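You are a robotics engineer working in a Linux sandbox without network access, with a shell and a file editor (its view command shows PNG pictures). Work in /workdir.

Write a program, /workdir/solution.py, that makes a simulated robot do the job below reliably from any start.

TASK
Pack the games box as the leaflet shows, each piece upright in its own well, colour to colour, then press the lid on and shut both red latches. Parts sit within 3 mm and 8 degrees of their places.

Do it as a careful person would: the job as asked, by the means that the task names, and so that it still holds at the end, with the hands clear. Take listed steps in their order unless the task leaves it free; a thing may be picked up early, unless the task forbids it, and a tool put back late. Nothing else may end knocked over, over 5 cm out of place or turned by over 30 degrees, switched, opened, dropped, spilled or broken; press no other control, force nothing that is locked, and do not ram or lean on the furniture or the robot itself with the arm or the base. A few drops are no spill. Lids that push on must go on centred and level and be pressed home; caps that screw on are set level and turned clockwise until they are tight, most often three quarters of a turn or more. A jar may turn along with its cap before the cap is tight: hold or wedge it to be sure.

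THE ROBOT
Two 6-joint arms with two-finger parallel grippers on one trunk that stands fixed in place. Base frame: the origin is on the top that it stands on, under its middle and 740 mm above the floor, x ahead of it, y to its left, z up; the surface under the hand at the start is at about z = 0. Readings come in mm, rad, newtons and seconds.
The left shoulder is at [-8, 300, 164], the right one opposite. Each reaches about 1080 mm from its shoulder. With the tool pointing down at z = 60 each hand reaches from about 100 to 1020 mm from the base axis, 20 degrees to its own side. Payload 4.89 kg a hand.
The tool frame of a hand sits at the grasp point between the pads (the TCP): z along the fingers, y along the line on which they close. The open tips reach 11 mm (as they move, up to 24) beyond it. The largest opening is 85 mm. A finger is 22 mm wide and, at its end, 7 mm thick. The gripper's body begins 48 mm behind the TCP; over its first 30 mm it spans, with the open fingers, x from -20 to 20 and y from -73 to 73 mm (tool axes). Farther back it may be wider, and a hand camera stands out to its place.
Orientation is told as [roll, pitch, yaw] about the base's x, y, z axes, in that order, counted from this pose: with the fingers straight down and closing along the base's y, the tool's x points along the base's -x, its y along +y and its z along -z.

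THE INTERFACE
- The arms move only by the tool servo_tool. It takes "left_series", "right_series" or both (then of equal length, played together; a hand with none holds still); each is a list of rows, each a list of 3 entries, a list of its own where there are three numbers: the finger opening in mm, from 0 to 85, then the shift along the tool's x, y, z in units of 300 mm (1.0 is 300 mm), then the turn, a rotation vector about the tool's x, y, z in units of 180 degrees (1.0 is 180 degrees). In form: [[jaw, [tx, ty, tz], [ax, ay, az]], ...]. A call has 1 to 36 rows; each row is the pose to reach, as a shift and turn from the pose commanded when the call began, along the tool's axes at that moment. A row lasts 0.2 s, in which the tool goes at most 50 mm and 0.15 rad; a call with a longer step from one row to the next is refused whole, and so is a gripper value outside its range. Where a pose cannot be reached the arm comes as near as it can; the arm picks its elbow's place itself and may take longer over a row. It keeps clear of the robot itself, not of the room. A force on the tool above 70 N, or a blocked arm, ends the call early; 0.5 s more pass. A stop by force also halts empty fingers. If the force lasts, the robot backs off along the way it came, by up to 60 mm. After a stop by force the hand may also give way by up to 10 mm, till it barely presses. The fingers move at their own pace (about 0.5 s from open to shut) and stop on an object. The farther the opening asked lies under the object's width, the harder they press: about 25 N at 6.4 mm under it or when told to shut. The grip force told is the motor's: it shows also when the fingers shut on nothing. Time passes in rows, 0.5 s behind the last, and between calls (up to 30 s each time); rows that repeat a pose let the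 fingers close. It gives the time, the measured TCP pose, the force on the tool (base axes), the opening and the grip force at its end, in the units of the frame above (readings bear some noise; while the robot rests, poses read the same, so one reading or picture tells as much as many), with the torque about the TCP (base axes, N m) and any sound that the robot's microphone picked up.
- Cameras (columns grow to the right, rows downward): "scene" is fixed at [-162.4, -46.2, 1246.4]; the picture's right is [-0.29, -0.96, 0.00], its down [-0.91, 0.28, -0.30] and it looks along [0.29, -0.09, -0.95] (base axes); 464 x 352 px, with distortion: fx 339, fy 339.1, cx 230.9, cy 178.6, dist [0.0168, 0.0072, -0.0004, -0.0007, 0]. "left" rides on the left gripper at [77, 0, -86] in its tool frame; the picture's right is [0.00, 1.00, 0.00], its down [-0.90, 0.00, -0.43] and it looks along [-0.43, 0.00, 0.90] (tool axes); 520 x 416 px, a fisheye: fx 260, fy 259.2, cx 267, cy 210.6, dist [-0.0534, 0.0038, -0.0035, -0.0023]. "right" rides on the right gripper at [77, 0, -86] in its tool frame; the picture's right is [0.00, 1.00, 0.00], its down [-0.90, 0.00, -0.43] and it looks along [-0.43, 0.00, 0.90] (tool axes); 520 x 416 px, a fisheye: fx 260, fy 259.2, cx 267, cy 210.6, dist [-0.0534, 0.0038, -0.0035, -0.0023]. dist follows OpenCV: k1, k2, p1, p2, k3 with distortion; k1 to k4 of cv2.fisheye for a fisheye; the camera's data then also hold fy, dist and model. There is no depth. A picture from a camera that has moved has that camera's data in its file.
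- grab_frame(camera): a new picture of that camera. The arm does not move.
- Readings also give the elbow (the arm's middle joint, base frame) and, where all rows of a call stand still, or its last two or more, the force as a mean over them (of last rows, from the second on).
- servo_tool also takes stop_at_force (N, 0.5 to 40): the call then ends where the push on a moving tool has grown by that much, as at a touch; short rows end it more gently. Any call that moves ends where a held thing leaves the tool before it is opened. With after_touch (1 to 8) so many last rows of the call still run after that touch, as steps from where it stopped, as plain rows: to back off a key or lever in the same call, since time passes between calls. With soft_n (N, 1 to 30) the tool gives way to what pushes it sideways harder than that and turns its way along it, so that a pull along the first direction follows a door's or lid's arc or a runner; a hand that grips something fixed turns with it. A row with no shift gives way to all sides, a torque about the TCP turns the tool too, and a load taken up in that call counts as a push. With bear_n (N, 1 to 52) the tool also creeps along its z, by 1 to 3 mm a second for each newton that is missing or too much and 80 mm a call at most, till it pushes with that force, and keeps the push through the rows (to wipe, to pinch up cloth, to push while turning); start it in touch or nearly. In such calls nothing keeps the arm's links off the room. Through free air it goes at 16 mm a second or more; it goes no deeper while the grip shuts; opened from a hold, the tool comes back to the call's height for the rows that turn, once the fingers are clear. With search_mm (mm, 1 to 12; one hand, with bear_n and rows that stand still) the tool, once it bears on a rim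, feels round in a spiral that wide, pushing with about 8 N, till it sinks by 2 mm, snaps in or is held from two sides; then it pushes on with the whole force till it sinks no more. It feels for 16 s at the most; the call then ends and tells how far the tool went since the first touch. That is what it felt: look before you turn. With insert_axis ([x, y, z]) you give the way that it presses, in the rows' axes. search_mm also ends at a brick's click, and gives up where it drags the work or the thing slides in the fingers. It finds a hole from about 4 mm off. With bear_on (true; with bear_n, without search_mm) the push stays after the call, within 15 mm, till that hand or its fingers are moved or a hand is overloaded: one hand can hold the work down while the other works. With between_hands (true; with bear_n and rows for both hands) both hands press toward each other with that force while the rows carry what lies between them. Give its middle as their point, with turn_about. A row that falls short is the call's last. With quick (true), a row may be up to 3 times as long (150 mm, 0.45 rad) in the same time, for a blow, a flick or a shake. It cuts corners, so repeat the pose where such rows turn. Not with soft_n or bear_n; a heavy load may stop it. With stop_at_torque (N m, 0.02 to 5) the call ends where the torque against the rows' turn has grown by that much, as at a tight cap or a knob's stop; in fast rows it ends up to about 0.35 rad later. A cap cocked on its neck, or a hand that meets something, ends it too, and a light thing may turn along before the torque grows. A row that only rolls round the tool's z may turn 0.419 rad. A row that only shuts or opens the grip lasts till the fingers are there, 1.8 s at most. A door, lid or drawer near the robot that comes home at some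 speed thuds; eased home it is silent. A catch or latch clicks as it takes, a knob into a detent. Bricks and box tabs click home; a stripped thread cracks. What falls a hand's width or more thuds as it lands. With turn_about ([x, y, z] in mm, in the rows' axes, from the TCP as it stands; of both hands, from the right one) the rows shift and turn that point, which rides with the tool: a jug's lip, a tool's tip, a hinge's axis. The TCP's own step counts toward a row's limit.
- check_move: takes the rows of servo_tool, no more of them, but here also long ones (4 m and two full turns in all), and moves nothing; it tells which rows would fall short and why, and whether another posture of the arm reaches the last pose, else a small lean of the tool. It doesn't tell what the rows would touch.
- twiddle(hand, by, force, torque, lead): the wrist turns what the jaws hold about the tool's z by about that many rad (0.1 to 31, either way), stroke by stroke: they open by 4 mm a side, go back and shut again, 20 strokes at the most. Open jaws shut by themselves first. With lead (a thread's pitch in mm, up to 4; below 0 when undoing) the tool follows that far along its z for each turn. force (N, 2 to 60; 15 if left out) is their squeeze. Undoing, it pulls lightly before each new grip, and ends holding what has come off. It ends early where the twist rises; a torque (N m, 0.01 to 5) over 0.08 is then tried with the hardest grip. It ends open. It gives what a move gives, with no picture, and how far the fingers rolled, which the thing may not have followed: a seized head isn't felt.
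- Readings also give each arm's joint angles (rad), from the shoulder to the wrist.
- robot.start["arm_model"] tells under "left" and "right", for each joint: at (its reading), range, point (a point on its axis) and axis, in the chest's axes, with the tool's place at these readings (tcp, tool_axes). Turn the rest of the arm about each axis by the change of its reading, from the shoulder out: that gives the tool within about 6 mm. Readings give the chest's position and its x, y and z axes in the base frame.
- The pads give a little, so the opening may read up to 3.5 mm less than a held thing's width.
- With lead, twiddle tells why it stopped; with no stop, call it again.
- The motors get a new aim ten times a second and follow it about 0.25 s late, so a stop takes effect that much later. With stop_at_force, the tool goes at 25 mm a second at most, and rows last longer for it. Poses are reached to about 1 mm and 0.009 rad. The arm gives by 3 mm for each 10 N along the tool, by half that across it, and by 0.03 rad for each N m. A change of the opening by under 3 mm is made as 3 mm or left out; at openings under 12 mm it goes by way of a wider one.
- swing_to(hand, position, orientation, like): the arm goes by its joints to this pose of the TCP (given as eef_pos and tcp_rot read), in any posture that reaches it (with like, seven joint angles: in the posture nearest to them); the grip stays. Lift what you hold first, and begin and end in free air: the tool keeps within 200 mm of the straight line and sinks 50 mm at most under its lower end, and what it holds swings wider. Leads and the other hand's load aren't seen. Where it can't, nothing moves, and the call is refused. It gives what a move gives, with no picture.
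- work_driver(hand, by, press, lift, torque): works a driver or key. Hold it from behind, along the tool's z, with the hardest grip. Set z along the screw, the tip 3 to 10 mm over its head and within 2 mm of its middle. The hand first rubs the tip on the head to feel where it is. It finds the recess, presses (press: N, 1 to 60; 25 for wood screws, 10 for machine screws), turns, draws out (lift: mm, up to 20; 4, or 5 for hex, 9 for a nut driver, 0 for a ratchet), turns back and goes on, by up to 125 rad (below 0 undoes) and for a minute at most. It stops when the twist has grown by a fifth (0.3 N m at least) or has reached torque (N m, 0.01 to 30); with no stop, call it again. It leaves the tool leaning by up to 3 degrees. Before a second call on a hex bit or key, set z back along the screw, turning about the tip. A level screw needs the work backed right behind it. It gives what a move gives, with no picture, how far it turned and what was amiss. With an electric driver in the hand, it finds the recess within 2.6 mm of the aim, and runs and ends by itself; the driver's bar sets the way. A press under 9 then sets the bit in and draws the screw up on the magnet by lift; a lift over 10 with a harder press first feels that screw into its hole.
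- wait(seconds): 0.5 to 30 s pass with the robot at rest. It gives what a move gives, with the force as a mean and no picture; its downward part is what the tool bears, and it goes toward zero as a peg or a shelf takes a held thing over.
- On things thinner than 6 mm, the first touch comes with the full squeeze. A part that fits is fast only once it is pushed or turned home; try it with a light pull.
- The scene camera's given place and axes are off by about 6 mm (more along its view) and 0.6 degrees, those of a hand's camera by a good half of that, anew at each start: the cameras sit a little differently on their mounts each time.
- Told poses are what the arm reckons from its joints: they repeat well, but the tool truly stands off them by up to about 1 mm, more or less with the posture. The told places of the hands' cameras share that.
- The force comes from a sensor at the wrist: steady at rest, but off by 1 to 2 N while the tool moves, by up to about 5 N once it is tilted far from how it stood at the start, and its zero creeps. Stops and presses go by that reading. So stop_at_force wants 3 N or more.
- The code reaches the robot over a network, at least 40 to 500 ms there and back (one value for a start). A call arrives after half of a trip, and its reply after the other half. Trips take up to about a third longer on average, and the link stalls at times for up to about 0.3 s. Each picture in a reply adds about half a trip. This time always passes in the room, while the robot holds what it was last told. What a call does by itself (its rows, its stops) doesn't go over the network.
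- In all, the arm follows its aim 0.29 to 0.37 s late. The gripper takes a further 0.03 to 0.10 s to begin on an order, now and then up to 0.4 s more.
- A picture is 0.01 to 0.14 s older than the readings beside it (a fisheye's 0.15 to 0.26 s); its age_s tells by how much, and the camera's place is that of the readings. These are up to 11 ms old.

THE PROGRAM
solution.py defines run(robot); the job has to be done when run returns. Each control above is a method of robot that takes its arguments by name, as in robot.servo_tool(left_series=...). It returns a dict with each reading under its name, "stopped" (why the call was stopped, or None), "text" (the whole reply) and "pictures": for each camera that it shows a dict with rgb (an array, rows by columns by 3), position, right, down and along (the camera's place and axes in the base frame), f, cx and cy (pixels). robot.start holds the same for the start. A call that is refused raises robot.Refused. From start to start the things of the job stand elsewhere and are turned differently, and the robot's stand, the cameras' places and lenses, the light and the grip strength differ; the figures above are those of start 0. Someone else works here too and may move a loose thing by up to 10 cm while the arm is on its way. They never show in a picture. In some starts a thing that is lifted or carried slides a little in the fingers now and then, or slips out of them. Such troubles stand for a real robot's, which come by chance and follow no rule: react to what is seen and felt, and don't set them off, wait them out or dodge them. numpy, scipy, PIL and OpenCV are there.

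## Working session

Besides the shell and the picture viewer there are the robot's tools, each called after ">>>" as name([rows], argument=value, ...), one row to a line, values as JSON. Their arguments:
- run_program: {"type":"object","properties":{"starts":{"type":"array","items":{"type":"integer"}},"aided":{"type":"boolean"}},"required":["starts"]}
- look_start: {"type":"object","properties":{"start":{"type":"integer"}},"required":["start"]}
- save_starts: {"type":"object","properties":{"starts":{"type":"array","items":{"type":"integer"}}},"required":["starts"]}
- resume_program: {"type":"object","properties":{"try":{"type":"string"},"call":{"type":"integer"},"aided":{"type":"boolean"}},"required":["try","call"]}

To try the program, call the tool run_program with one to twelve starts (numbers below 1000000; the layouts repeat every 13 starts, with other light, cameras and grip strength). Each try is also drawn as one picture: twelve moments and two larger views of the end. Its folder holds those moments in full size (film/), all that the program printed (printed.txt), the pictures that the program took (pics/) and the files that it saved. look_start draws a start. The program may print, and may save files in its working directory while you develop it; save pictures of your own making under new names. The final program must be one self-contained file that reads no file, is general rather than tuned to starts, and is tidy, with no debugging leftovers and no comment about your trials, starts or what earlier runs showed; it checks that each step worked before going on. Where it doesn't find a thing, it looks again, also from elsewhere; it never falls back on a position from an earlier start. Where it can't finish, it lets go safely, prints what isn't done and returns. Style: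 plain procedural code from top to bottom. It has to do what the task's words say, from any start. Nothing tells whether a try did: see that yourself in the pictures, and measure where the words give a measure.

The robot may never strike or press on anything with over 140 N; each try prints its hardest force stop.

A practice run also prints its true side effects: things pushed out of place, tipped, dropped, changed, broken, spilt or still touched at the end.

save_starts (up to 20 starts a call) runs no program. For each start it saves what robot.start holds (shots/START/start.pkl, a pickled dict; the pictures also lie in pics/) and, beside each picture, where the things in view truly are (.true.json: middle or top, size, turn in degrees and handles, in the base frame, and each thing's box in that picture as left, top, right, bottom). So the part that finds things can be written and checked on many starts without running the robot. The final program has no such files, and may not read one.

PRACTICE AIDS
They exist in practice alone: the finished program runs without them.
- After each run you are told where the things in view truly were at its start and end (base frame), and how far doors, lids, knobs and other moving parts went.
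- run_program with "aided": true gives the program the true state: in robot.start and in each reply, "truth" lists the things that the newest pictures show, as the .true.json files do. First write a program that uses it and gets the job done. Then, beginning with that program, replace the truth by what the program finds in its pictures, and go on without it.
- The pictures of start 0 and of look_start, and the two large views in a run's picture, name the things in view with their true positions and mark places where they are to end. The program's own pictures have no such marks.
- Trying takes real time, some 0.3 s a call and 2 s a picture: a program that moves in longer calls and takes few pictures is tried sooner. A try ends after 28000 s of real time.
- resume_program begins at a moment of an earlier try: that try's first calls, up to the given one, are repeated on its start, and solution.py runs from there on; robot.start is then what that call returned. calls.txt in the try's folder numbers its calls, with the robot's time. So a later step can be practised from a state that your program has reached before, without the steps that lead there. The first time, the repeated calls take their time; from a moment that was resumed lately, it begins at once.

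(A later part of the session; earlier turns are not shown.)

```bash
cd /workdir && ls && cat mk.sh && wc -l src/* && cat dev.py
```

```text
c1.py
c2.py
cam.py
core.py
dev.py
ds.py
e11.py
e12.py
e13.py
e14.py
e15.py
e16.py
e17.py
e18.py
e19.py
e20.py
e21.py
e22.py
e23.py
e24.py
ed.py
explib.py
hv.py
lay.py
m1.py
m2.py
m3.py
m4.npy
mk.sh
mounts.pkl
o1.txt
o2.txt
pics
res.sh
runs
shots
shp.py
solution.py
src
src_v1
start0
t1.py
t10.py
t11.py
t12.py
t13.py
t14.py
t15.py
t16.py
t17.py
t18.py
t19.py
t2.py
t20.py
t21.py
t3.py
t4.py
t5.py
t6.py
t7.py
t8.py
t9.py
things.pkl
up.py
v
vt.py
#!/bin/bash
cd /workdir; cat src/p[1-9]_*.py > core.py
if [ "$1" = final ]; then cp core.py solution.py; else cat core.py dev.py $1 > solution.py; fi
python -m pyflakes core.py 2>/dev/null; python -c "import solution"
  139 src/p1_head.py
  173 src/p2_things.py
  393 src/p3_see.py
  140 src/p4_plan.py
  117 src/p5_move.py
  353 src/p6_hold.py
  296 src/p7_job.py
 1611 total


# ======== development tail
import pickle as _pk, traceback as _tb, time as _time
np.set_printoptions(suppress=True,precision=1,linewidth=200)
_N=[0]; _T=[]
def _log(*a):
    with open('log.txt','a') as f: _print('%5.0f'%state['reading']['clock'],*a,file=f)
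_print=print
def print(*a):
    _print(*a); _log(*a,'L%d C%d'%(_N[0]-1,_C[0]))
def _fs(f): return '(%.1f,%.1f,%.1f,%.1f)'%(*f[0],yaw_of(f))
_look=look
def look(robot,hand):
    import sys
    v=_look(robot,hand); tag=sys._getframe(1).f_code.co_name+'<'+sys._getframe(2).f_code.co_name
    st={k:x for k,x in state.items() if k!='reading'}; st['reading']={k:x for k,x in state['reading'].items() if k!='pictures'}
    _pk.dump(dict(view=dict(v,rgb=v['rgb'].astype(np.uint8)),state=st,tag=tag,truth=_T[-1] if _T else None,calls=_C[0]),open('look%03d.pkl'%_N[0],'wb')); _N[0]+=1
    return v
_C=[0]
class _R:
    def __init__(s,r): s.r=r; s.Refused=r.Refused; s.start=r.start
    def __getattr__(s,k):
        def f(**kw):
            _C[0]+=1; o=getattr(s.r,k)(**kw)
            if o.get('truth') and k=='grab_frame': _T.append(o['truth'])
            if k=='check_move' and 'fall short: row' in o['text']: _log('      short',o['text'][o['text'].index('fall short'):][:160],'at',measured_pose(state['hand'] or 'left'))
            if o.get('heard'): _log('      heard',o['heard'],'call',_C[0])
            if o.get('stopped') and 'changed by as much' not in o['stopped']: _log('      stopped',o['stopped'][:150],'call',_C[0])
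            if 'search_mm' in kw: _log('      search:',[l for l in o['text'].split('\n') if 'touch' in l or 'search' in l or 'felt' in l][:1])
            return o
        return f
def _wrap(name,fmt):
    f=globals()[name]
    def g(*a,**k):
        r=f(*a,**k); s=fmt(r,*a,**k)
        if s: _log(name,s)
        return r
    globals()[name]=g
_wrap('examine',lambda r,robot,n:'%s %s tilt %.0f L%d C%d'%(n,middle_of(n,frame_of(n)),tilt_of(frame_of(n)),_N[0]-1,_C[0]))
_wrap('mount_from',lambda r,*a:'%s %s q%.2f'%(r[0][:3],np.degrees(r[0][3:]).round(2).tolist(),r[2]))
_wrap('take',lambda r,robot,name,*a:'%s %s %s w%.1f dx%.1f L%d C%d'%(name,r,measured_pose(r),measured_width(r),state['grip'][0][0],_N[0]-1,_C[0]))
_wrap('lower',lambda r,robot,hand,pose,*a,**k:'%.1f at %s miss %s L%d'%(r,pose,(measured_pose(hand)-pose)[:2],_N[0]-1))
_wrap('latch_angle',lambda r,v,e:'%d %.1f L%d C%d'%(e,r,_N[0]-1,_C[0]))
_wrap('press_lid',lambda r,*a:'C%d'%_C[0])
_wrap('snap_latch',lambda r,robot,e:'%d C%d'%(e,_C[0]))
_wrap('search',lambda r,robot,n:'%s %s L%d'%(n,_fs(frame_of(n)),_N[0]-1))
_wrap('drag_box',lambda r,robot,s:'%s'%s)
_wrap('find_everything',lambda r,*a:' '.join('%s(%.0f,%.0f)'%(n.replace(' pawn','P').replace(' tub','T'),*f[0][:2]) for n,f in state['things'].items()))
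_run=run
def run(robot):
    t=_time.process_time()
    try: _run(_R(robot))
    except Exception: print(_tb.format_exc()[-900:])
    print('cpu %.0f looks %d calls %d'%(_time.process_time()-t,_N[0],_C[0]))
```

```bash
cd /workdir && cat src/p1* src/p2*
```

```text
"""Pack the games box: insert, eleven pieces, lid and both latches.

Lengths are in mm and angles in degrees, in the robot's base frame. A hand's pose is
[x, y, z, yaw, lean, roll]: the fingers point down, turned by yaw about the vertical, leant about
the line on which they close and rolled across it. A thing's frame is (origin, axes).
"""
import re

import cv2
import numpy as np
from scipy.ndimage import gaussian_filter1d
from scipy.optimize import least_squares
from scipy.spatial.transform import Rotation

# ---------------------------------------------------------------- the robot

SIDE = {"left": 1, "right": -1}
OTHER = {"left": "right", "right": "left"}
BASE = {"left": np.array([60.0, 420.0]), "right": np.array([60.0, -420.0])}
MAST = np.array([-40.0, 0.0])
SHOULDER_HEIGHT, ARM_OFFSET, WRIST_LINK, HAND_LENGTH = 164, 134, 100, 242
CAMERA_PLACE = np.array([77.0, 0.0, -86.0])
READY_HEADING, PARK_HEADING, PARK_RADIUS, PARK_HEIGHT = -10, 150, 420, 360
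FAR_BOUND = 675
TABLE = np.array([[-90, -500], [FAR_BOUND, 540]])

# Hand places (x, y, yaw) that overlook the table, and nearer ones for a search.
SURVEY = {"left": [(160, -180, -90), (400, -120, 0), (390, 300, 0)],
          "right": [(160, 170, 90), (420, 60, 0), (460, -300, 0)]}
SURVEY_HEIGHT = 320
SEARCH_PLACES = [(120, -220), (330, -350), (520, -280), (350, -100), (150, -60), (150, 190), (380, 130), (380, 370)]
HOVER, SPARE, RELEASE = 45, 15, 8
GOES = 6

# What is known at the moment: the last readings, the hand at work, the jaw orders, the
# corrections of the camera mounts, the frames of the things seen and what the hand carries.
state = {}


class Setback(Exception):
    """A step did not work out; the caller looks again and has another go."""


class OutOfReach(Setback):
    """The robot cannot follow a planned move; nothing has moved."""


# ---------------------------------------------------------------- geometry

def wrap(angle, period=360):
    return (angle + period / 2) % period - period / 2


def about_z(angle):
    return Rotation.from_euler("z", angle, degrees=True).as_matrix()


def flat_frame(x, y, z, yaw):
    return np.array([x, y, z], float), about_z(yaw)


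def yaw_of(frame):
    return np.degrees(np.arctan2(frame[1][1, 0], frame[1][0, 0]))


def to_base(frame, points):
    return frame[0] + np.asarray(points, float) @ frame[1].T


def to_local(frame, points):
    return (np.asarray(points, float) - frame[0]) @ frame[1]


def compose(outer, inner):
    return to_base(outer, inner[0]), outer[1] @ inner[1]


def relative(outer, frame):
    return to_local(outer, frame[0]), outer[1].T @ frame[1]


def turned(frame, angle):
    """The frame turned on the spot about the vertical."""
    return frame[0], about_z(angle) @ frame[1]


def tilt_of(frame):
    return np.degrees(np.arccos(np.clip(frame[1][2, 2], -1, 1)))


def hand_pose(x, y, z, yaw, lean=0):
    return np.array([x, y, z, yaw, lean, 0], float)


def tool_axes(poses):
    return Rotation.from_euler("xyz", np.asarray(poses)[..., :2:-1], degrees=True).as_matrix() * [-1, 1, -1]


def tool_frame(pose):
    return np.array(pose[:3], float), tool_axes(pose)


def pose_of(frame):
    place, axes = frame
    angles = [np.arctan2(-axes[..., 1, 0], -axes[..., 0, 0]), np.arcsin(axes[..., 2, 0].clip(-1, 1)),
              np.arctan2(axes[..., 2, 1], -axes[..., 2, 2])]
    return np.concatenate([place, np.degrees(np.stack(angles, -1))], -1)


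def pose_for(goal, grip):
    """The pose of the hand that brings a thing, held in this frame of the tool, to the goal."""
    return pose_of(compose(goal, relative(grip, flat_frame(0, 0, 0, 0))))


def shifted(pose, x=0.0, y=0.0, z=0.0):
    return np.asarray(pose, float) + [x, y, z, 0, 0, 0]


def solid(frame, middle, half, radius=0.0):
    """A prism in a frame; its plan is a rectangle with corners of that radius."""
    return to_base(frame, middle), frame[1], np.array(half, float), radius


def post(x, y, radius, bottom, top):
    return solid(flat_frame(x, y, 0, 0), [0, 0, (bottom + top) / 2],
                 [radius, radius, (top - bottom) / 2], radius)


def distance_to(solids, points):
    """Signed distance from each point to the nearest of the solids."""
    nearest = np.full(points.shape[:-1], 1e3)
    for middle, axes, half, radius in solids:
        q = np.abs((points - middle) @ axes) - half
        x, y, z = q[..., 0] + radius, q[..., 1] + radius, q[..., 2]
        plan = np.hypot(np.maximum(x, 0), np.maximum(y, 0)) + np.minimum(np.maximum(x, y), 0) - radius
        gap = np.hypot(np.maximum(plan, 0), np.maximum(z, 0)) + np.minimum(np.maximum(plan, z), 0)
        nearest = np.minimum(nearest, gap)
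    return nearest


# ---------------------------------------------------------------- the things

# Colours as two tints relative to the table top, with the least and the most brightness.
COLOURS = {
    "table": (0, 0, 0, 9), "wood": (0.06, 0.12, 0.25, 9), "brown": (0.23, 0.22, 0, 0.55),
    "white": (-0.05, -0.17, 0.45, 9), "pink": (0.025, -0.14, 0.5, 9), "red": (0.7, 0.35, 0.15, 9),
    "orange": (0.42, 0.6, 0.4, 9), "yellow": (0.15, 0.65, 0.3, 9), "lime": (-0.17, 0.91, 0.2, 9),
    "green": (-0.48, 0.04, 0.12, 9), "teal": (-0.54, -0.54, 0.2, 9), "blue": (-0.18, -0.78, 0.12, 9),
    "purple": (0.15, -0.63, 0.2, 9),
}
TINTS = np.array([[1, -1, 0], [1, 1, -2]]) / np.sqrt([[2], [6]])

# The pieces in the leaflet's order: kind, colour and the place of the well in the insert.
PIECES = {
    "first die": ("die", "white", (-82, 0)), "second die": ("die", "white", (82, 0)),
    "purple tub": ("tub", "purple", (45, 0)), "orange tub": ("tub", "orange", (-45, 0)),
    "blue pawn": ("pawn", "blue", (66, -47)), "green pawn": ("pawn", "green", (22, -47)),
    "yellow pawn": ("pawn", "yellow", (-22, -47)), "red pawn": ("pawn", "red", (-66, -47)),
    "shaker": ("shaker", "brown", (66, 44)), "timer": ("timer", "teal", (-70, 45)),
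    "cards": ("cards", "blue", (-4, 45)),
}
# Half length, half width, height and corner radius; the origin is the middle of the foot.
SIZES = {
    "die": (11, 11, 22, 2), "tub": (13.5, 13.5, 34, 13.5), "pawn": (10, 10, 41, 10),
    "shaker": (17, 17, 40, 17), "timer": (12, 12, 42, 12), "cards": (31, 8, 42, 1),
    "insert": (104.5, 70, 14, 22), "box": (130, 92, 58, 40), "lid": (134, 96, 19, 42),
    "ball": (60, 60, 72, 60),
}
WELLS = {"die": (11.7, 11.7, 0), "tub": (13.6, 13.6, 13.6), "pawn": (10.5, 10.5, 10.5),
         "shaker": (17.7, 17.7, 17.7), "timer": (12.7, 12.7, 12.7), "cards": (31.8, 8.8, 0)}
RINGS = {"tub": 18, "pawn": 14.9}
SYMMETRY = {"die": 90, "cards": 180, "insert": 180, "lid": 180}
# How a thing is held: its width there, the height of the finger tips, and how far off its middle at most.
GRIPS = {"die": (22, 12.5, 11), "tub": (27, 16, 6), "pawn": (14, 15, 6), "shaker": (34, 18, 6),
         "timer": (24, 18, 6), "cards": (16, 18, 22), "insert": (12, 18, 0), "lid": (27, 10.2, 40)}
# By how much a thing may be tipped over once it has fallen.
TILTS = {"pawn": (0, 90), "insert": (0, 12, 24), "lid": (0, 12, 24, 36)}
BOX_FLOOR, WELL_DEPTH, LID_SEAT, STRAP_HEIGHT = 4, 10, 45.5, 18.5
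HINGE_X, HINGE_Z, LATCH_HALF_WIDTH, HOOK_HEIGHT, LATCH_OPEN = 137, 38, 43.4, 26.3, 118
# The way of the finger tip's edge round a hinge while it shuts the latch: mm outward and upward.
LATCH_PATH = [(37, -32), (30.6, -32), (29.9, -26.4), (28.3, -20), (26.5, -14), (26, -8.3), (24.7, -2.8), (22.7, 2.4),
              (20, 7), (17, 11), (13.2, 14.3), (10, 16.4), (6, 18), (2.5, 18.7), (-0.5, 19)]
LEAFLET_HALF_WIDTH, LEAFLET_LENGTH, LEAFLET_SLOPE = 210, 297, 63


def kind_of(name):
    return PIECES[name][0] if name in PIECES else name


def rounded(half_x, half_y, radius, *heights):
    """Points round a rectangle with rounded corners, at each of the heights."""
    angles = np.radians(np.concatenate([np.linspace(0, 90, 10) + 90 * k for k in range(4)]))
    corners = np.repeat([[1, 1], [-1, 1], [-1, -1], [1, -1]], 10, axis=0)
    plan = corners * [half_x - radius, half_y - radius] + radius * np.c_[np.cos(angles), np.sin(angles)]
    return np.vstack([np.c_[plan, np.full(len(plan), z)] for z in heights])


def disc(radius, *heights):
    return rounded(radius, radius, radius, *heights)


def sphere(radius, height):
    return np.vstack([disc(radius * np.cos(a), height + radius * np.sin(a)) for a in np.linspace(-1.4, 1.4, 11)])


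def latch_frame(box, end, angle):
    """The frame of a latch that stands open by the angle: on its hinge, x outward when shut."""
    hinge = compose(box, flat_frame(end * HINGE_X, 0, HINGE_Z, 90 - 90 * end))
    return compose(hinge, (np.zeros(3), Rotation.from_euler("y", angle, degrees=True).as_matrix()))


def parts_of(name):
    """The look of a thing, as convex parts: (points, colour, colour around it)."""
    kind = kind_of(name)
    if name in PIECES:
        shapes = {"die": [rounded(10.9, 10.9, 2, 1, 21.2)], "cards": [rounded(30.7, 7.8, 0, 1, 41.8)],
                  "tub": [disc(13.25, 27, 34), disc(13.3, 12.4, 24)], "shaker": [disc(16.9, 0.8, 40)],
                  "timer": [disc(11.3, 35, 42), disc(11.8, 2.5, 5)],
                  "pawn": [disc(9.6, 1, 12), disc(5.5, 12, 30), sphere(7, 33.8)]}
        return [(points, PIECES[name][1], "table") for points in shapes[kind]]
    if kind == "insert":
        parts = [(rounded(104.5, 70, 22, 0, 14), "wood", None)]
        for piece, (shape, colour, (x, y)) in PIECES.items():
            if shape in RINGS:
                parts.append((disc(RINGS[shape], 14) + [x, y, 0], colour, "wood"))
            if piece not in state["packed"]:
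                parts.append((rounded(*WELLS[shape], 14) + [x, y, 0], "shade", "wood"))
        return parts
    if kind == "hook":
        return [(rounded(7.3, 44.2, 0, HOOK_HEIGHT) - [7.7, 0, 0], "red", "pink")]
    if kind == "box":
        latch = [[x, s * LATCH_HALF_WIDTH, z] for x, z in ((1.5, -2.5), (2.8, 25.8), (-14.6, 26.6)) for s in (-1, 1)]
        latches = [(to_base(latch_frame(flat_frame(0, 0, 0, 0), end, LATCH_OPEN), latch), "red", "table") for end in (-1, 1)]
        return [(rounded(128.8, 90.9, 40, 45, 58), "white", "table"), *latches]
    if kind == "lid":
        return [(rounded(132.7, 94.9, 42.5, 8, 18.6), "pink", "table"), (rounded(57.6, 13.2, 0, 15, 17.1), "red", "pink")]
    if kind == "leaflet":
        rise = np.array([np.cos(np.radians(LEAFLET_SLOPE)), 0, np.sin(np.radians(LEAFLET_SLOPE))])
        margins = [(LEAFLET_HALF_WIDTH * np.array(sides), up) for sides, up in (((0.94, 1), 130), ((-1, -0.94), 130), ((-1, 1), 14))]
        return [(np.array([up * rise + [0, y, 0] for up in (0, top) for y in sides]), "white", "table") for sides, top in margins]
    return [(sphere(33, 38), "lime", "table")]


def balls_of(name):
    """Balls [x, y, z, radius] in a thing's frame that line its sides."""
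    half_x, half_y, height, corner = SIZES[kind_of(name)]
    radius = min(half_x, half_y, height / 2)
    levels = np.linspace(radius, height - radius, int(np.ceil(height / radius)) - 1)
    ring = rounded(half_x - radius, half_y - radius, max(corner - radius, 0), 0)
    ring = np.vstack([ring, ring[:1]])
    along = np.append(0, np.cumsum(np.linalg.norm(np.diff(ring, axis=0), axis=1)))
    stations = np.linspace(0, along[-1], int(along[-1] / max(radius, 14)) + 1, endpoint=False)
    plan = np.c_[np.interp(stations, along, ring[:, 0]), np.interp(stations, along, ring[:, 1])]
    return np.array([[x, y, z, radius + (corner < radius) * 2] for x, y in plan for z in levels])


def solids_of(name, frame):
    """What the hand has to keep clear of."""
    if name == "leaflet":
        sheet = compose(frame, (np.zeros(3), Rotation.from_euler("y", 90 - LEAFLET_SLOPE, degrees=True).as_matrix()))
        return [solid(sheet, [60, 0, LEAFLET_LENGTH / 2], [60, LEAFLET_HALF_WIDTH, LEAFLET_LENGTH / 2])]
    half_x, half_y, height, corner = SIZES[kind_of(name)]
    if name == "box":
        return [part for s in (-1, 1) for part in (
            solid(frame, [0, s * (half_y - 5), height - 9], [half_x, 5, 9]),
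            solid(frame, [s * (half_x - 5), 0, height - 9], [5, half_y, 9]),
            solid(frame, [0, s * (half_y - 9), 20], [half_x - 8, 4, 20]),
            solid(frame, [s * (half_x - 10), 0, 20], [5, half_y - 8, 20]),
            solid(frame, [s * (HINGE_X + 12), 0, HINGE_Z - 5], [19, LATCH_HALF_WIDTH, 9]))]
    if name == "insert":
        return [solid(frame, [0, 0, 2], [half_x, half_y, 2], corner), solid(frame, [0, 0, 26], [15, 6, 12])]
    return [solid(frame, [0, 0, height / 2], [half_x, half_y, height / 2], corner)]


def half_sizes(name):
    return np.multiply(SIZES[kind_of(name)][:3], [1, 1, 0.5])


def middle_of(name, frame):
    return to_base(frame, half_sizes(name) * [0, 0, 1])


def resting_frames(name, place, tilt, step, spins=(0, 90, 180, 270)):
    """Frames in which a thing, tipped over by that angle, rests on the place."""
    half = half_sizes(name)
    angles = [[spin, tilt, yaw] for spin in (spins if tilt % 180 else [0]) for yaw in range(0, 360, step)]
    return [(place + [0, 0, np.abs(axes[2]) @ half] - half[2] * axes[:, 2], axes)
            for axes in Rotation.from_euler("zyz", angles, degrees=True).as_matrix()]


def well_frame(name):
    return compose(frame_of("insert"), flat_frame(*PIECES[name][2], SIZES["insert"][2] - WELL_DEPTH, 0))


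def frame_of(name):
    """Where a thing is now, as far as is known."""
    if name == state["held"]:
        return compose(measured_frame(state["hand"]), state["grip"])
    return well_frame(name) if name in state["packed"] else state["things"][name]


def obstacles(*without):
    return [part for name in state["things"] if name != state["held"] and name not in without
            for part in solids_of(name, frame_of(name))]


def moved_balls(frame, balls):
    return np.c_[to_base(frame, balls[:, :3]), balls[:, 3]]


def carried_balls():
    return state["held"] and moved_balls(state["grip"], balls_of(state["held"]))
```

```bash
cd /workdir && cat src/p3*
```

```text
# ---------------------------------------------------------------- pictures

def look(robot, hand):
    """A picture from a hand at rest. Its camera's place also tells the bias of the hand's readings."""
    state["reading"] = robot.wait(seconds=0.5)
    picture = robot.grab_frame(camera=hand)["pictures"][hand]
    place, axes = measured_frame(hand)
    state["pictures"][hand] += 1
    state["bias"][hand] += (picture["position"] - place - axes @ CAMERA_PLACE) / state["pictures"][hand]
    return dict(picture, hand=hand, rgb=picture["rgb"].astype(np.float32),
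                axes=np.array([picture["right"], picture["down"], picture["along"]]),
                balls=moved_balls(measured_frame(hand), hand_balls(measured_width(hand))))


def pixels(view, points, mount=None):
    """Where points show in a hand camera's fisheye picture."""
    mount = state["mount"][view["hand"]] if mount is None else mount
    q = ((points - view["position"]) @ view["axes"].T - mount[:3]) @ Rotation.from_rotvec(mount[3:]).as_matrix()
    off = np.hypot(q[..., 0], q[..., 1]) + 1e-9
    angle = np.minimum(np.arctan2(off, q[..., 2]), 1.3)
    bent = angle * np.polyval([*view["dist"][3::-1], 1], angle ** 2) / off
    return np.stack([view["f"] * bent * q[..., 0] + view["cx"], view["fy"] * bent * q[..., 1] + view["cy"]], -1)


def eye_of(view):
    return view["position"] + state["mount"][view["hand"]][:3] @ view["axes"]


def flattened(view, points, level):
    """Where the lines of sight to the points meet the level plane at that height."""
    eye = eye_of(view)
    return eye[:2] + (points[..., :2] - eye[:2]) * (eye[2] - level) / np.maximum(eye[2] - points[..., 2:], 5)


def in_picture(view, places, margin=0):
    rows, columns = view["rgb"].shape[:2]
    u, v = places[..., 0], places[..., 1]
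    return ((np.minimum(u, columns - 1 - u) > margin) & (np.minimum(v, rows - 1 - v) > margin)
            & (np.hypot(u - view["cx"], v - view["cy"]) < view["f"] - margin))


def colours_at(view, places):
    """Colours at these places of the picture; the table top gives 1, 1, 1."""
    places = places.astype(np.float32)
    colours = cv2.remap(view["rgb"], places[..., 0], places[..., 1], cv2.INTER_CUBIC)
    return colours * in_picture(view, places)[..., None] / state["table"][view["hand"]]


def table_colour(views):
    """The colour of the table top in one camera's wide views."""
    ground = np.mgrid[0:450:6, -350:350:6, 0:1].reshape(3, -1).T.astype(float)
    samples = []
    for view in views:
        u, v = pixels(view, ground[unhidden(view, ground)]).astype(int).T
        samples.append(view["rgb"][v, u] + 1)
    samples = np.vstack(samples)
    brightness = samples.mean(1, keepdims=True)
    return np.median(samples / brightness, axis=0) * np.median(brightness)


def unhidden(view, points, but=None):
    """Which points lie in the picture and not behind the hand or a piece."""
    eye = eye_of(view)
    pieces = [moved_balls(frame_of(name), balls_of(name)) for name in PIECES if name in state["things"] and name != but]
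    balls = np.vstack([view["balls"], *pieces])
    rays = points - eye
    lengths = np.linalg.norm(rays, axis=1, keepdims=True)
    ahead = (rays / lengths) @ (balls[:, :3] - eye).T
    aside = np.sqrt(np.maximum(((balls[:, :3] - eye) ** 2).sum(1) - ahead ** 2, 0))
    behind = (aside < balls[:, 3] + 0.008 * ahead) & (ahead > 0) & (ahead < lengths + 0.5 * balls[:, 3])
    return ~behind.any(1) & in_picture(view, pixels(view, points), 5)


def likeness(colours, colour):
    """From 0 to 1, how well each of the colours fits a named one."""
    *tint, darkest, brightest = COLOURS[colour]
    brightness = colours.mean(-1)
    strength = np.hypot(*tint)
    origin = np.array([-0.03, -0.08]) if strength > 0.3 else np.zeros(2)
    seen, wanted = colours @ TINTS.T / (brightness[..., None] + 0.08) - origin, tint - origin
    along = seen @ wanted / (wanted @ wanted)
    across = np.abs(seen @ [wanted[1], -wanted[0]]) / np.linalg.norm(wanted)
    fits = [(along - 0.3) / 0.3, 2 - across / (0.03 + 0.05 * min(strength / 0.5, 1)), (2.6 - along) / 0.6,
            (brightness - darkest) / 0.1, (brightest - brightness) / 0.1]
    return np.clip(np.min(fits, axis=0), 0, 1).astype(np.float32)


def overhead(view, middle, level, cells, cell):
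    """The picture redrawn as a square map of the level plane at that height."""
    offsets = np.arange(-cells, cells + 1) * cell
    grid = np.stack(np.broadcast_arrays(middle[0] + offsets, middle[1] + offsets[:, None], level), -1)
    return cv2.GaussianBlur(colours_at(view, pixels(view, grid)), (0, 0), 0.7)


def shape_scores(view, name, frames, reach, cell):
    """Slide a thing's coloured shape over the picture, from each of the frames by up to reach.

    A shape scores for its colour inside it and loses for that colour just outside it.
    """
    parts = [part for part in parts_of(name) if part[1] in COLOURS]
    level = to_base(frames[0], parts[-1][0].mean(0))[2]
    middle = frames[0][0][:2]
    shapes = [[flattened(view, to_base(frame, part[0]), level) - middle for part in parts] for frame in frames]
    band = max(int(round(5 / cell)), 2)
    half = int(min(max(np.abs(flat).max() for shape in shapes for flat in shape), 300) / cell) + band + 1
    colours = overhead(view, middle, level, half + int(reach / cell), cell)
    maps = {colour: likeness(colours, colour) for _, colour, _ in parts}
    numbers = {colour: number for number, colour in enumerate(maps, 1)}
    scores = []
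    for shape in shapes:
        canvas = np.zeros((2 * half + 1, 2 * half + 1), np.uint8)
        for flat, (_, colour, _) in zip(shape, parts):
            corners = cv2.convexHull(np.round((flat / cell + half) * 16).astype(np.int32))
            cv2.fillConvexPoly(canvas, corners, numbers[colour], shift=4)
        total = 1
        for colour, number in numbers.items():
            inside = (canvas == number).astype(np.float32)
            around = cv2.dilate(inside, np.ones((2 * band + 1, 2 * band + 1))) - inside
            kernel = inside / max(inside.sum(), 1) - around / max(around.sum(), 1)
            total = total * np.maximum(cv2.matchTemplate(maps[colour], kernel, cv2.TM_CCORR), 0.02) ** (1 / len(maps))
        scores.append(total)
    return np.array(scores)


def match(views, name, frames, reach, cell):
    """The best score over all the views together, and the frame that gives it."""
    scores = sum(shape_scores(view, name, frames, reach, cell) for view in views) / len(views)
    best, row, column = np.unravel_index(scores.argmax(), scores.shape)
    shift = (np.array([column, row]) - int(reach / cell)) * cell
    return scores.max(), (frames[best][0] + np.append(shift, 0), frames[best][1])


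def outline(view, name, frame):
    """Points on a thing's visible outlines: in its frame, their normals in the picture, and contrasts."""
    parts = [part for part in parts_of(name) if part[2]]
    spacing = 2.5 * eye_of(view)[2] / view["f"]
    hulls, found = [], []
    for points, _, _ in parts:
        flat = flattened(view, to_base(frame, points), 0)
        order = cv2.convexHull(flat.astype(np.float32), returnPoints=False)[:, 0]
        order = np.append(order, order[0])
        hulls.append((points[order], flat[order]))
    for k, ((corners, flat), (_, colour, around)) in enumerate(zip(hulls, parts)):
        along = np.append(0, np.cumsum(np.linalg.norm(np.diff(flat, axis=0), axis=1) + 1e-6))
        stations = np.arange(spacing / 2, along[-1], spacing)
        points, before, after = (np.stack([np.interp(stations + step, along, c) for c in corners.T], 1)
                                 for step in (0, -0.3 * spacing, 0.3 * spacing))
        keep = np.ones(len(points), bool)
        seen = flattened(view, to_base(frame, points), 0)
        for j, (_, other) in enumerate(hulls):
            if j != k and around == "table":
                keep &= [cv2.pointPolygonTest(other.astype(np.float32), tuple(p), True) < -spacing / 2 for p in seen]
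        tangents = pixels(view, to_base(frame, after)) - pixels(view, to_base(frame, before))
        normals = tangents[:, ::-1] * [-1, 1] / (np.linalg.norm(tangents, axis=1, keepdims=True) + 1e-9)
        if colour in ("shade", "brown"):
            contrast = -np.ones(3)
        else:
            step = np.subtract(COLOURS[colour][:2], COLOURS[around][:2])
            contrast = step @ TINTS / np.linalg.norm(step) / min(np.linalg.norm(step), 0.4)
        found.append(np.hstack([points, normals, np.tile(contrast, (len(points), 1))])[keep])
    found = np.vstack(found)
    found = found[unhidden(view, to_base(frame, found[:, :3]), name)]
    if name in PIECES and "box" in state["things"]:
        found = found[in_sight(view, to_base(frame, found[:, :3]), solids_of("box", frame_of("box")))]
    return found[:, :3], found[:, 3:5], found[:, 5:]


def find_edges(view, name, frame, reach):
    """Look across a thing's outlines for their edges: points, normals, places found, weights."""
    points, normals, contrasts = outline(view, name, frame)
    if not len(points):
        return points, normals, normals, np.zeros(0)
    starts = pixels(view, to_base(frame, points))
    steps = np.arange(-reach - 1, reach + 1.01, 0.25)
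    colours = colours_at(view, starts[:, None] + steps[:, None] * normals[:, None])
    signal = (colours * contrasts[:, None]).sum(2) / (colours.mean(2).max(1, keepdims=True) + 0.08)
    fall = -4 * gaussian_filter1d(signal, 3, axis=1, order=1, mode="nearest")
    peak = (fall * np.exp(-0.3 * (steps / reach) ** 2))[:, 4:-4].argmax(1) + 4
    before, top, after = (fall[np.arange(len(peak)), peak + k] for k in (-1, 0, 1))
    offsets = steps[peak] + 0.25 * np.clip((after - before) / np.maximum(4 * top - 2 * before - 2 * after, 1e-6), -1, 1)
    weights = np.clip((top - 0.06) / 0.14, 0, 1) * (top >= 0.98 * np.maximum(before, after))
    return points, normals, starts + offsets[:, None] * normals, weights


def edge_misses(view, frame, edges, mount=None):
    points, normals, places, _ = edges
    return ((pixels(view, to_base(frame, points), mount) - places) * normals).sum(1)


def nudged(frame, change, axes=np.eye(3)):
    """A frame shifted along, and turned in degrees about, these axes."""
    return frame[0] + axes @ change[:3], Rotation.from_rotvec(axes @ change[3:], degrees=True).as_matrix() @ frame[1]


def fit(views, name, frame, leeway=(20, 20, 0, 0, 0, 20), axes=np.eye(3), reaches=(5, 3, 2)):
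    """Pull a thing's outlines onto the pictures' edges, moving it within the leeway.

    Returns the frame, the share of the outlines that lies on edges, and each view's edges.
    """
    leeway, change = np.array(leeway, float), np.zeros(6)

    def misses(c):
        return np.concatenate([edge_misses(view, nudged(frame, c * leeway, axes), e) for view, e in zip(views, edges)])

    for reach in reaches:
        edges = [find_edges(view, name, nudged(frame, change * leeway, axes), reach) for view in views]
        weights = np.concatenate([e[3] for e in edges])
        if weights.sum() < 5:
            return frame, 0.0, edges
        change = least_squares(lambda c: np.append(weights * misses(c), 0.5 * c), change,
                               loss="cauchy", f_scale=reach / 4, max_nfev=12).x
    return nudged(frame, change * leeway, axes), np.mean((np.abs(misses(change)) < 0.8) & (weights > 0.2)), edges


def mount_from(views, frame):
    """The camera's offset on its mount that makes several views of the insert agree.

    Returns the offset, the insert's frame, and the share of the edges that then fit.
    """
    edges = []
    for view in views:
        turns = [nudged(frame, np.array([0, 0, 0, 0, 0, turn])) for turn in range(-6, 7, 2)]
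        edges += fit([view], "insert", match([view], "insert", turns, 30, 2)[1], (20, 20, 8, 2, 2, 20))[2]

    def insert_at(c):
        return nudged(frame, np.array([c[6], c[7], 0, 0, 0, c[8]]))

    def misses(c):
        return np.concatenate([e[3] * edge_misses(view, insert_at(c), e, c[:6]) for view, e in zip(views, edges)])

    c = np.zeros(9)
    for scale in (5, 0.4):
        c = least_squares(lambda c: np.r_[misses(c), c[:3] / 10, c[3:6] * 60], c, loss="cauchy", f_scale=scale, x_scale="jac").x
    good = (np.abs(misses(c)) < 0.6) & (np.concatenate([e[3] for e in edges]) > 0.2)
    return c[:6], insert_at(c), min(part.mean() for part in np.split(good, np.cumsum([len(e[3]) for e in edges])[:-1]))


# ---------------------------------------------------------------- finding things

def open_line(points, eyes, solids):
    """Which lines from the points to the eyes pass through none of the solids."""
    rays = points[..., None, :] + np.linspace(-0.02, 0.7, 50)[:, None] * (eyes - points)[..., None, :]
    return distance_to(solids, rays).min(-1) > 0


def in_sight(view, points, solids):
    """Which points lie over the table, in the picture, and behind none of the solids."""
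    over_table = np.all((points[:, :2] > TABLE[0]) & (points[:, :2] < TABLE[1]), axis=1)
    return over_table & in_picture(view, pixels(view, points), 5) & open_line(points, eye_of(view), solids)


def shows_pips(view, frame):
    """Dark spots on top tell a die from a glint."""
    top = np.stack(np.broadcast_arrays(*np.meshgrid(np.arange(-10, 11), np.arange(-10, 11)), 22), -1)
    light = cv2.GaussianBlur(colours_at(view, pixels(view, to_base(frame, top))).mean(2), (0, 0), 1)
    return (light / (cv2.morphologyEx(light, cv2.MORPH_CLOSE, np.ones((9, 9))) + 0.01))[3:-3, 3:-3].min() < 0.88


def spots_of(view, name):
    """The places that show a patch of a piece's colour."""
    eye = eye_of(view)
    cell = eye[2] / 200
    alike = likeness(overhead(view, eye, 20, 270, cell), PIECES[name][1])
    spots = cv2.GaussianBlur(alike, (0, 0), 5 / cell) - cv2.GaussianBlur(alike, (0, 0), 18 / cell)
    rows, columns = np.nonzero((spots > 0.15) & (spots == cv2.dilate(spots, np.ones((int(30 / cell),) * 2))))
    places = np.c_[eye[:2] + (np.c_[columns, rows] - 270) * cell, np.full(len(rows), 20.0)]
    places = places[np.argsort(-spots[rows, columns])]
    return places[in_sight(view, places + [0, 0, 4], obstacles(name) + robot_feet())][:6]


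def sightings(view, name):
    """The places where a piece may stand in this view: (score, frame)."""
    kind, found = kind_of(name), []
    for x, y, _ in spots_of(view, name):
        turns = range(0, SYMMETRY[kind], 10) if kind in SYMMETRY else [0]
        score, frame = match([view], name, [flat_frame(x, y, 0, turn) for turn in turns], 20, eye_of(view)[2] / 285)
        if score > 0.25:
            frame, support, _ = fit([view], name, frame, (20, 20, 0, 0, 0, 20 * (kind in SYMMETRY)), reaches=(3, 2))
            if kind != "die" or shows_pips(view, frame):
                found.append((score * support, frame))
    return found


def gap_between(a, b):
    return np.linalg.norm(a[0][:2] - b[0][:2])


def find_piece(name, views, within=np.inf):
    """Note the place on which the views agree best. Tells whether there is one."""
    found = [sighting for view in views for sighting in sightings(view, name)]
    if name in state["things"]:
        found = [(score - 0.001 * gap_between(frame, frame_of(name)), frame) for score, frame in found
                 if gap_between(frame, frame_of(name)) < within]
    votes = [score + sum(s for s, other in found if gap_between(frame, other) < 18) for score, frame in found]
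    if not found or max(votes) < 0.6:
        return False
    state["things"][name] = found[np.argmax(votes)][1]
    return True


def find_large(name, views):
    """Note the frame of the insert, box, lid, leaflet or ball. Tells whether a view shows it."""
    turns = {"insert": range(0, 360, 6), "leaflet": range(-24, 25, 4), "ball": [0]}.get(name, range(0, 180, 6))
    level = frame_of(name)[0][2] if name in state["things"] else 0
    best = ({"insert": 0.1, "leaflet": 0.15}.get(name, 0.2), None)
    for view in views:
        eye = eye_of(view)
        score, frame = match([view], name, [flat_frame(eye[0], eye[1], level, turn) for turn in turns], 0.8 * eye[2], 4)
        if score > best[0] and np.all((frame[0][:2] > TABLE[0]) & (frame[0][:2] < TABLE[1])):
            score, frame = match([view], name, [turned(frame, turn) for turn in (-4, -2, 0, 2, 4)], 24, 2)
            frame, support, _ = fit([view], name, frame, reaches=(6, 3, 2))
            if score * support ** 0.5 > best[0]:
                best = (score * support ** 0.5, frame)
    if best[1] is not None:
        state["things"][name] = best[1]
    return best[1] is not None


def levels_under(name, place):
    """The heights at which a fallen thing may rest there."""
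    if name not in PIECES:
        return [0, SIZES["box"][2]]
    return [frame_of(carrier)[0][2] + height for carrier, height in (("insert", 14), ("insert", 4), ("lid", 14))
            if np.all(np.abs(to_local(frame_of(carrier), place)[:2]) < SIZES[carrier][:2])] or [0]


def stances_seen(views, name, place):
    """How well each way of lying near this place fits the views: (score, frame)."""
    kind = kind_of(name)
    spins = {"insert": (0, 90, 180, 270), "lid": (0, 90), "cards": (0, 90)}.get(kind, [0])
    reach, cell = (20, eye_of(views[0])[2] / 200) if name in PIECES else (160, 5)
    for tilt in TILTS.get(kind, (0, 90, 180)):
        for level in levels_under(name, place):
            frames = resting_frames(name, np.append(place[:2], level), tilt, 12, spins)
            score, frame = match(views, name, frames, reach, cell)
            leeway = (20, 20, 10, 15, 15, 20) if len(views) > 1 else (20, 20, 0, 0, 0, 20)
            frame, support, _ = fit(views, name, frame, leeway, reaches=(4, 3, 2) if name in PIECES else (12, 8, 5, 3, 2))
            yield score * support ** 0.5, frame


def tidied(name, frame):
    """Drop what is only noise in a fallen thing's frame: a slight tilt, a round piece's spin."""
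    middle, axis = middle_of(name, frame), frame[1][:, 2]
    if tilt_of(frame) < (12 if name in PIECES else 3):
        level = min([0, *levels_under(name, middle)], key=lambda height: abs(height - frame[0][2]))
        return flat_frame(*middle[:2], level if abs(level - frame[0][2]) < 4 else frame[0][2], yaw_of(frame))
    if kind_of(name) in SYMMETRY:
        return frame
    return frame[0], Rotation.from_euler("yz", [np.arccos(axis[2]), np.arctan2(axis[1], axis[0])]).as_matrix()


def find_fallen(name, views, within=np.inf):
    """Note the frame of a thing that may lie any way up. Tells whether the views show it."""
    known = middle_of(name, frame_of(name))
    places, found = [] if name in PIECES else [known], []
    for place in (place for view in views if name in PIECES for place in spots_of(view, name)):
        if np.linalg.norm((place - known)[:2]) < within and all(np.linalg.norm(place - other) > 20 for other in places):
            places.append(place)
    for place in places:
        showing = [view for view in views if name not in PIECES or in_sight(view, place[None] + [0, 0, 4], obstacles(name))[0]]
        found += stances_seen(showing, name, place)
    score, frame = max(found, key=lambda stance: stance[0], default=(0, None))
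    if score > 0.3:
        state["things"][name] = tidied(name, frame)
    return score > 0.3


def find(name, views):
    if name in state["upset"]:
        return find_fallen(name, views)
    return find_piece(name, views) if name in PIECES else find_large(name, views)


def seen_again(view, name):
    """Correct a thing's frame by a close view, also if it was moved. Tells whether it shows."""
    if name in PIECES:
        return find_piece(name, [view], within=150)
    for searched in (False, True):
        if searched and not find_large(name, [view]):
            return False
        frame, support, edges = fit([view], name, frame_of(name))
        if support > (0.6 if searched or gap_between(frame, frame_of(name)) > 1.5 else 0.4) and len(edges[0][0]) > 80:
            state["things"][name] = frame
            return True
    return False


def label_end(view):
    """-1 or 1: the end of the empty box that bears the pale green label."""
    patch = np.stack(np.broadcast_arrays(*np.meshgrid(np.arange(60, 81), np.arange(-14, 15)), 2), -1)
    ends = [colours_at(view, pixels(view, to_base(frame_of("box"), patch * [end, 1, 1]))).mean((0, 1)) for end in (-1, 1)]
    return -1 if ends[0][0] / ends[0][1] < ends[1][0] / ends[1][1] else 1
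```

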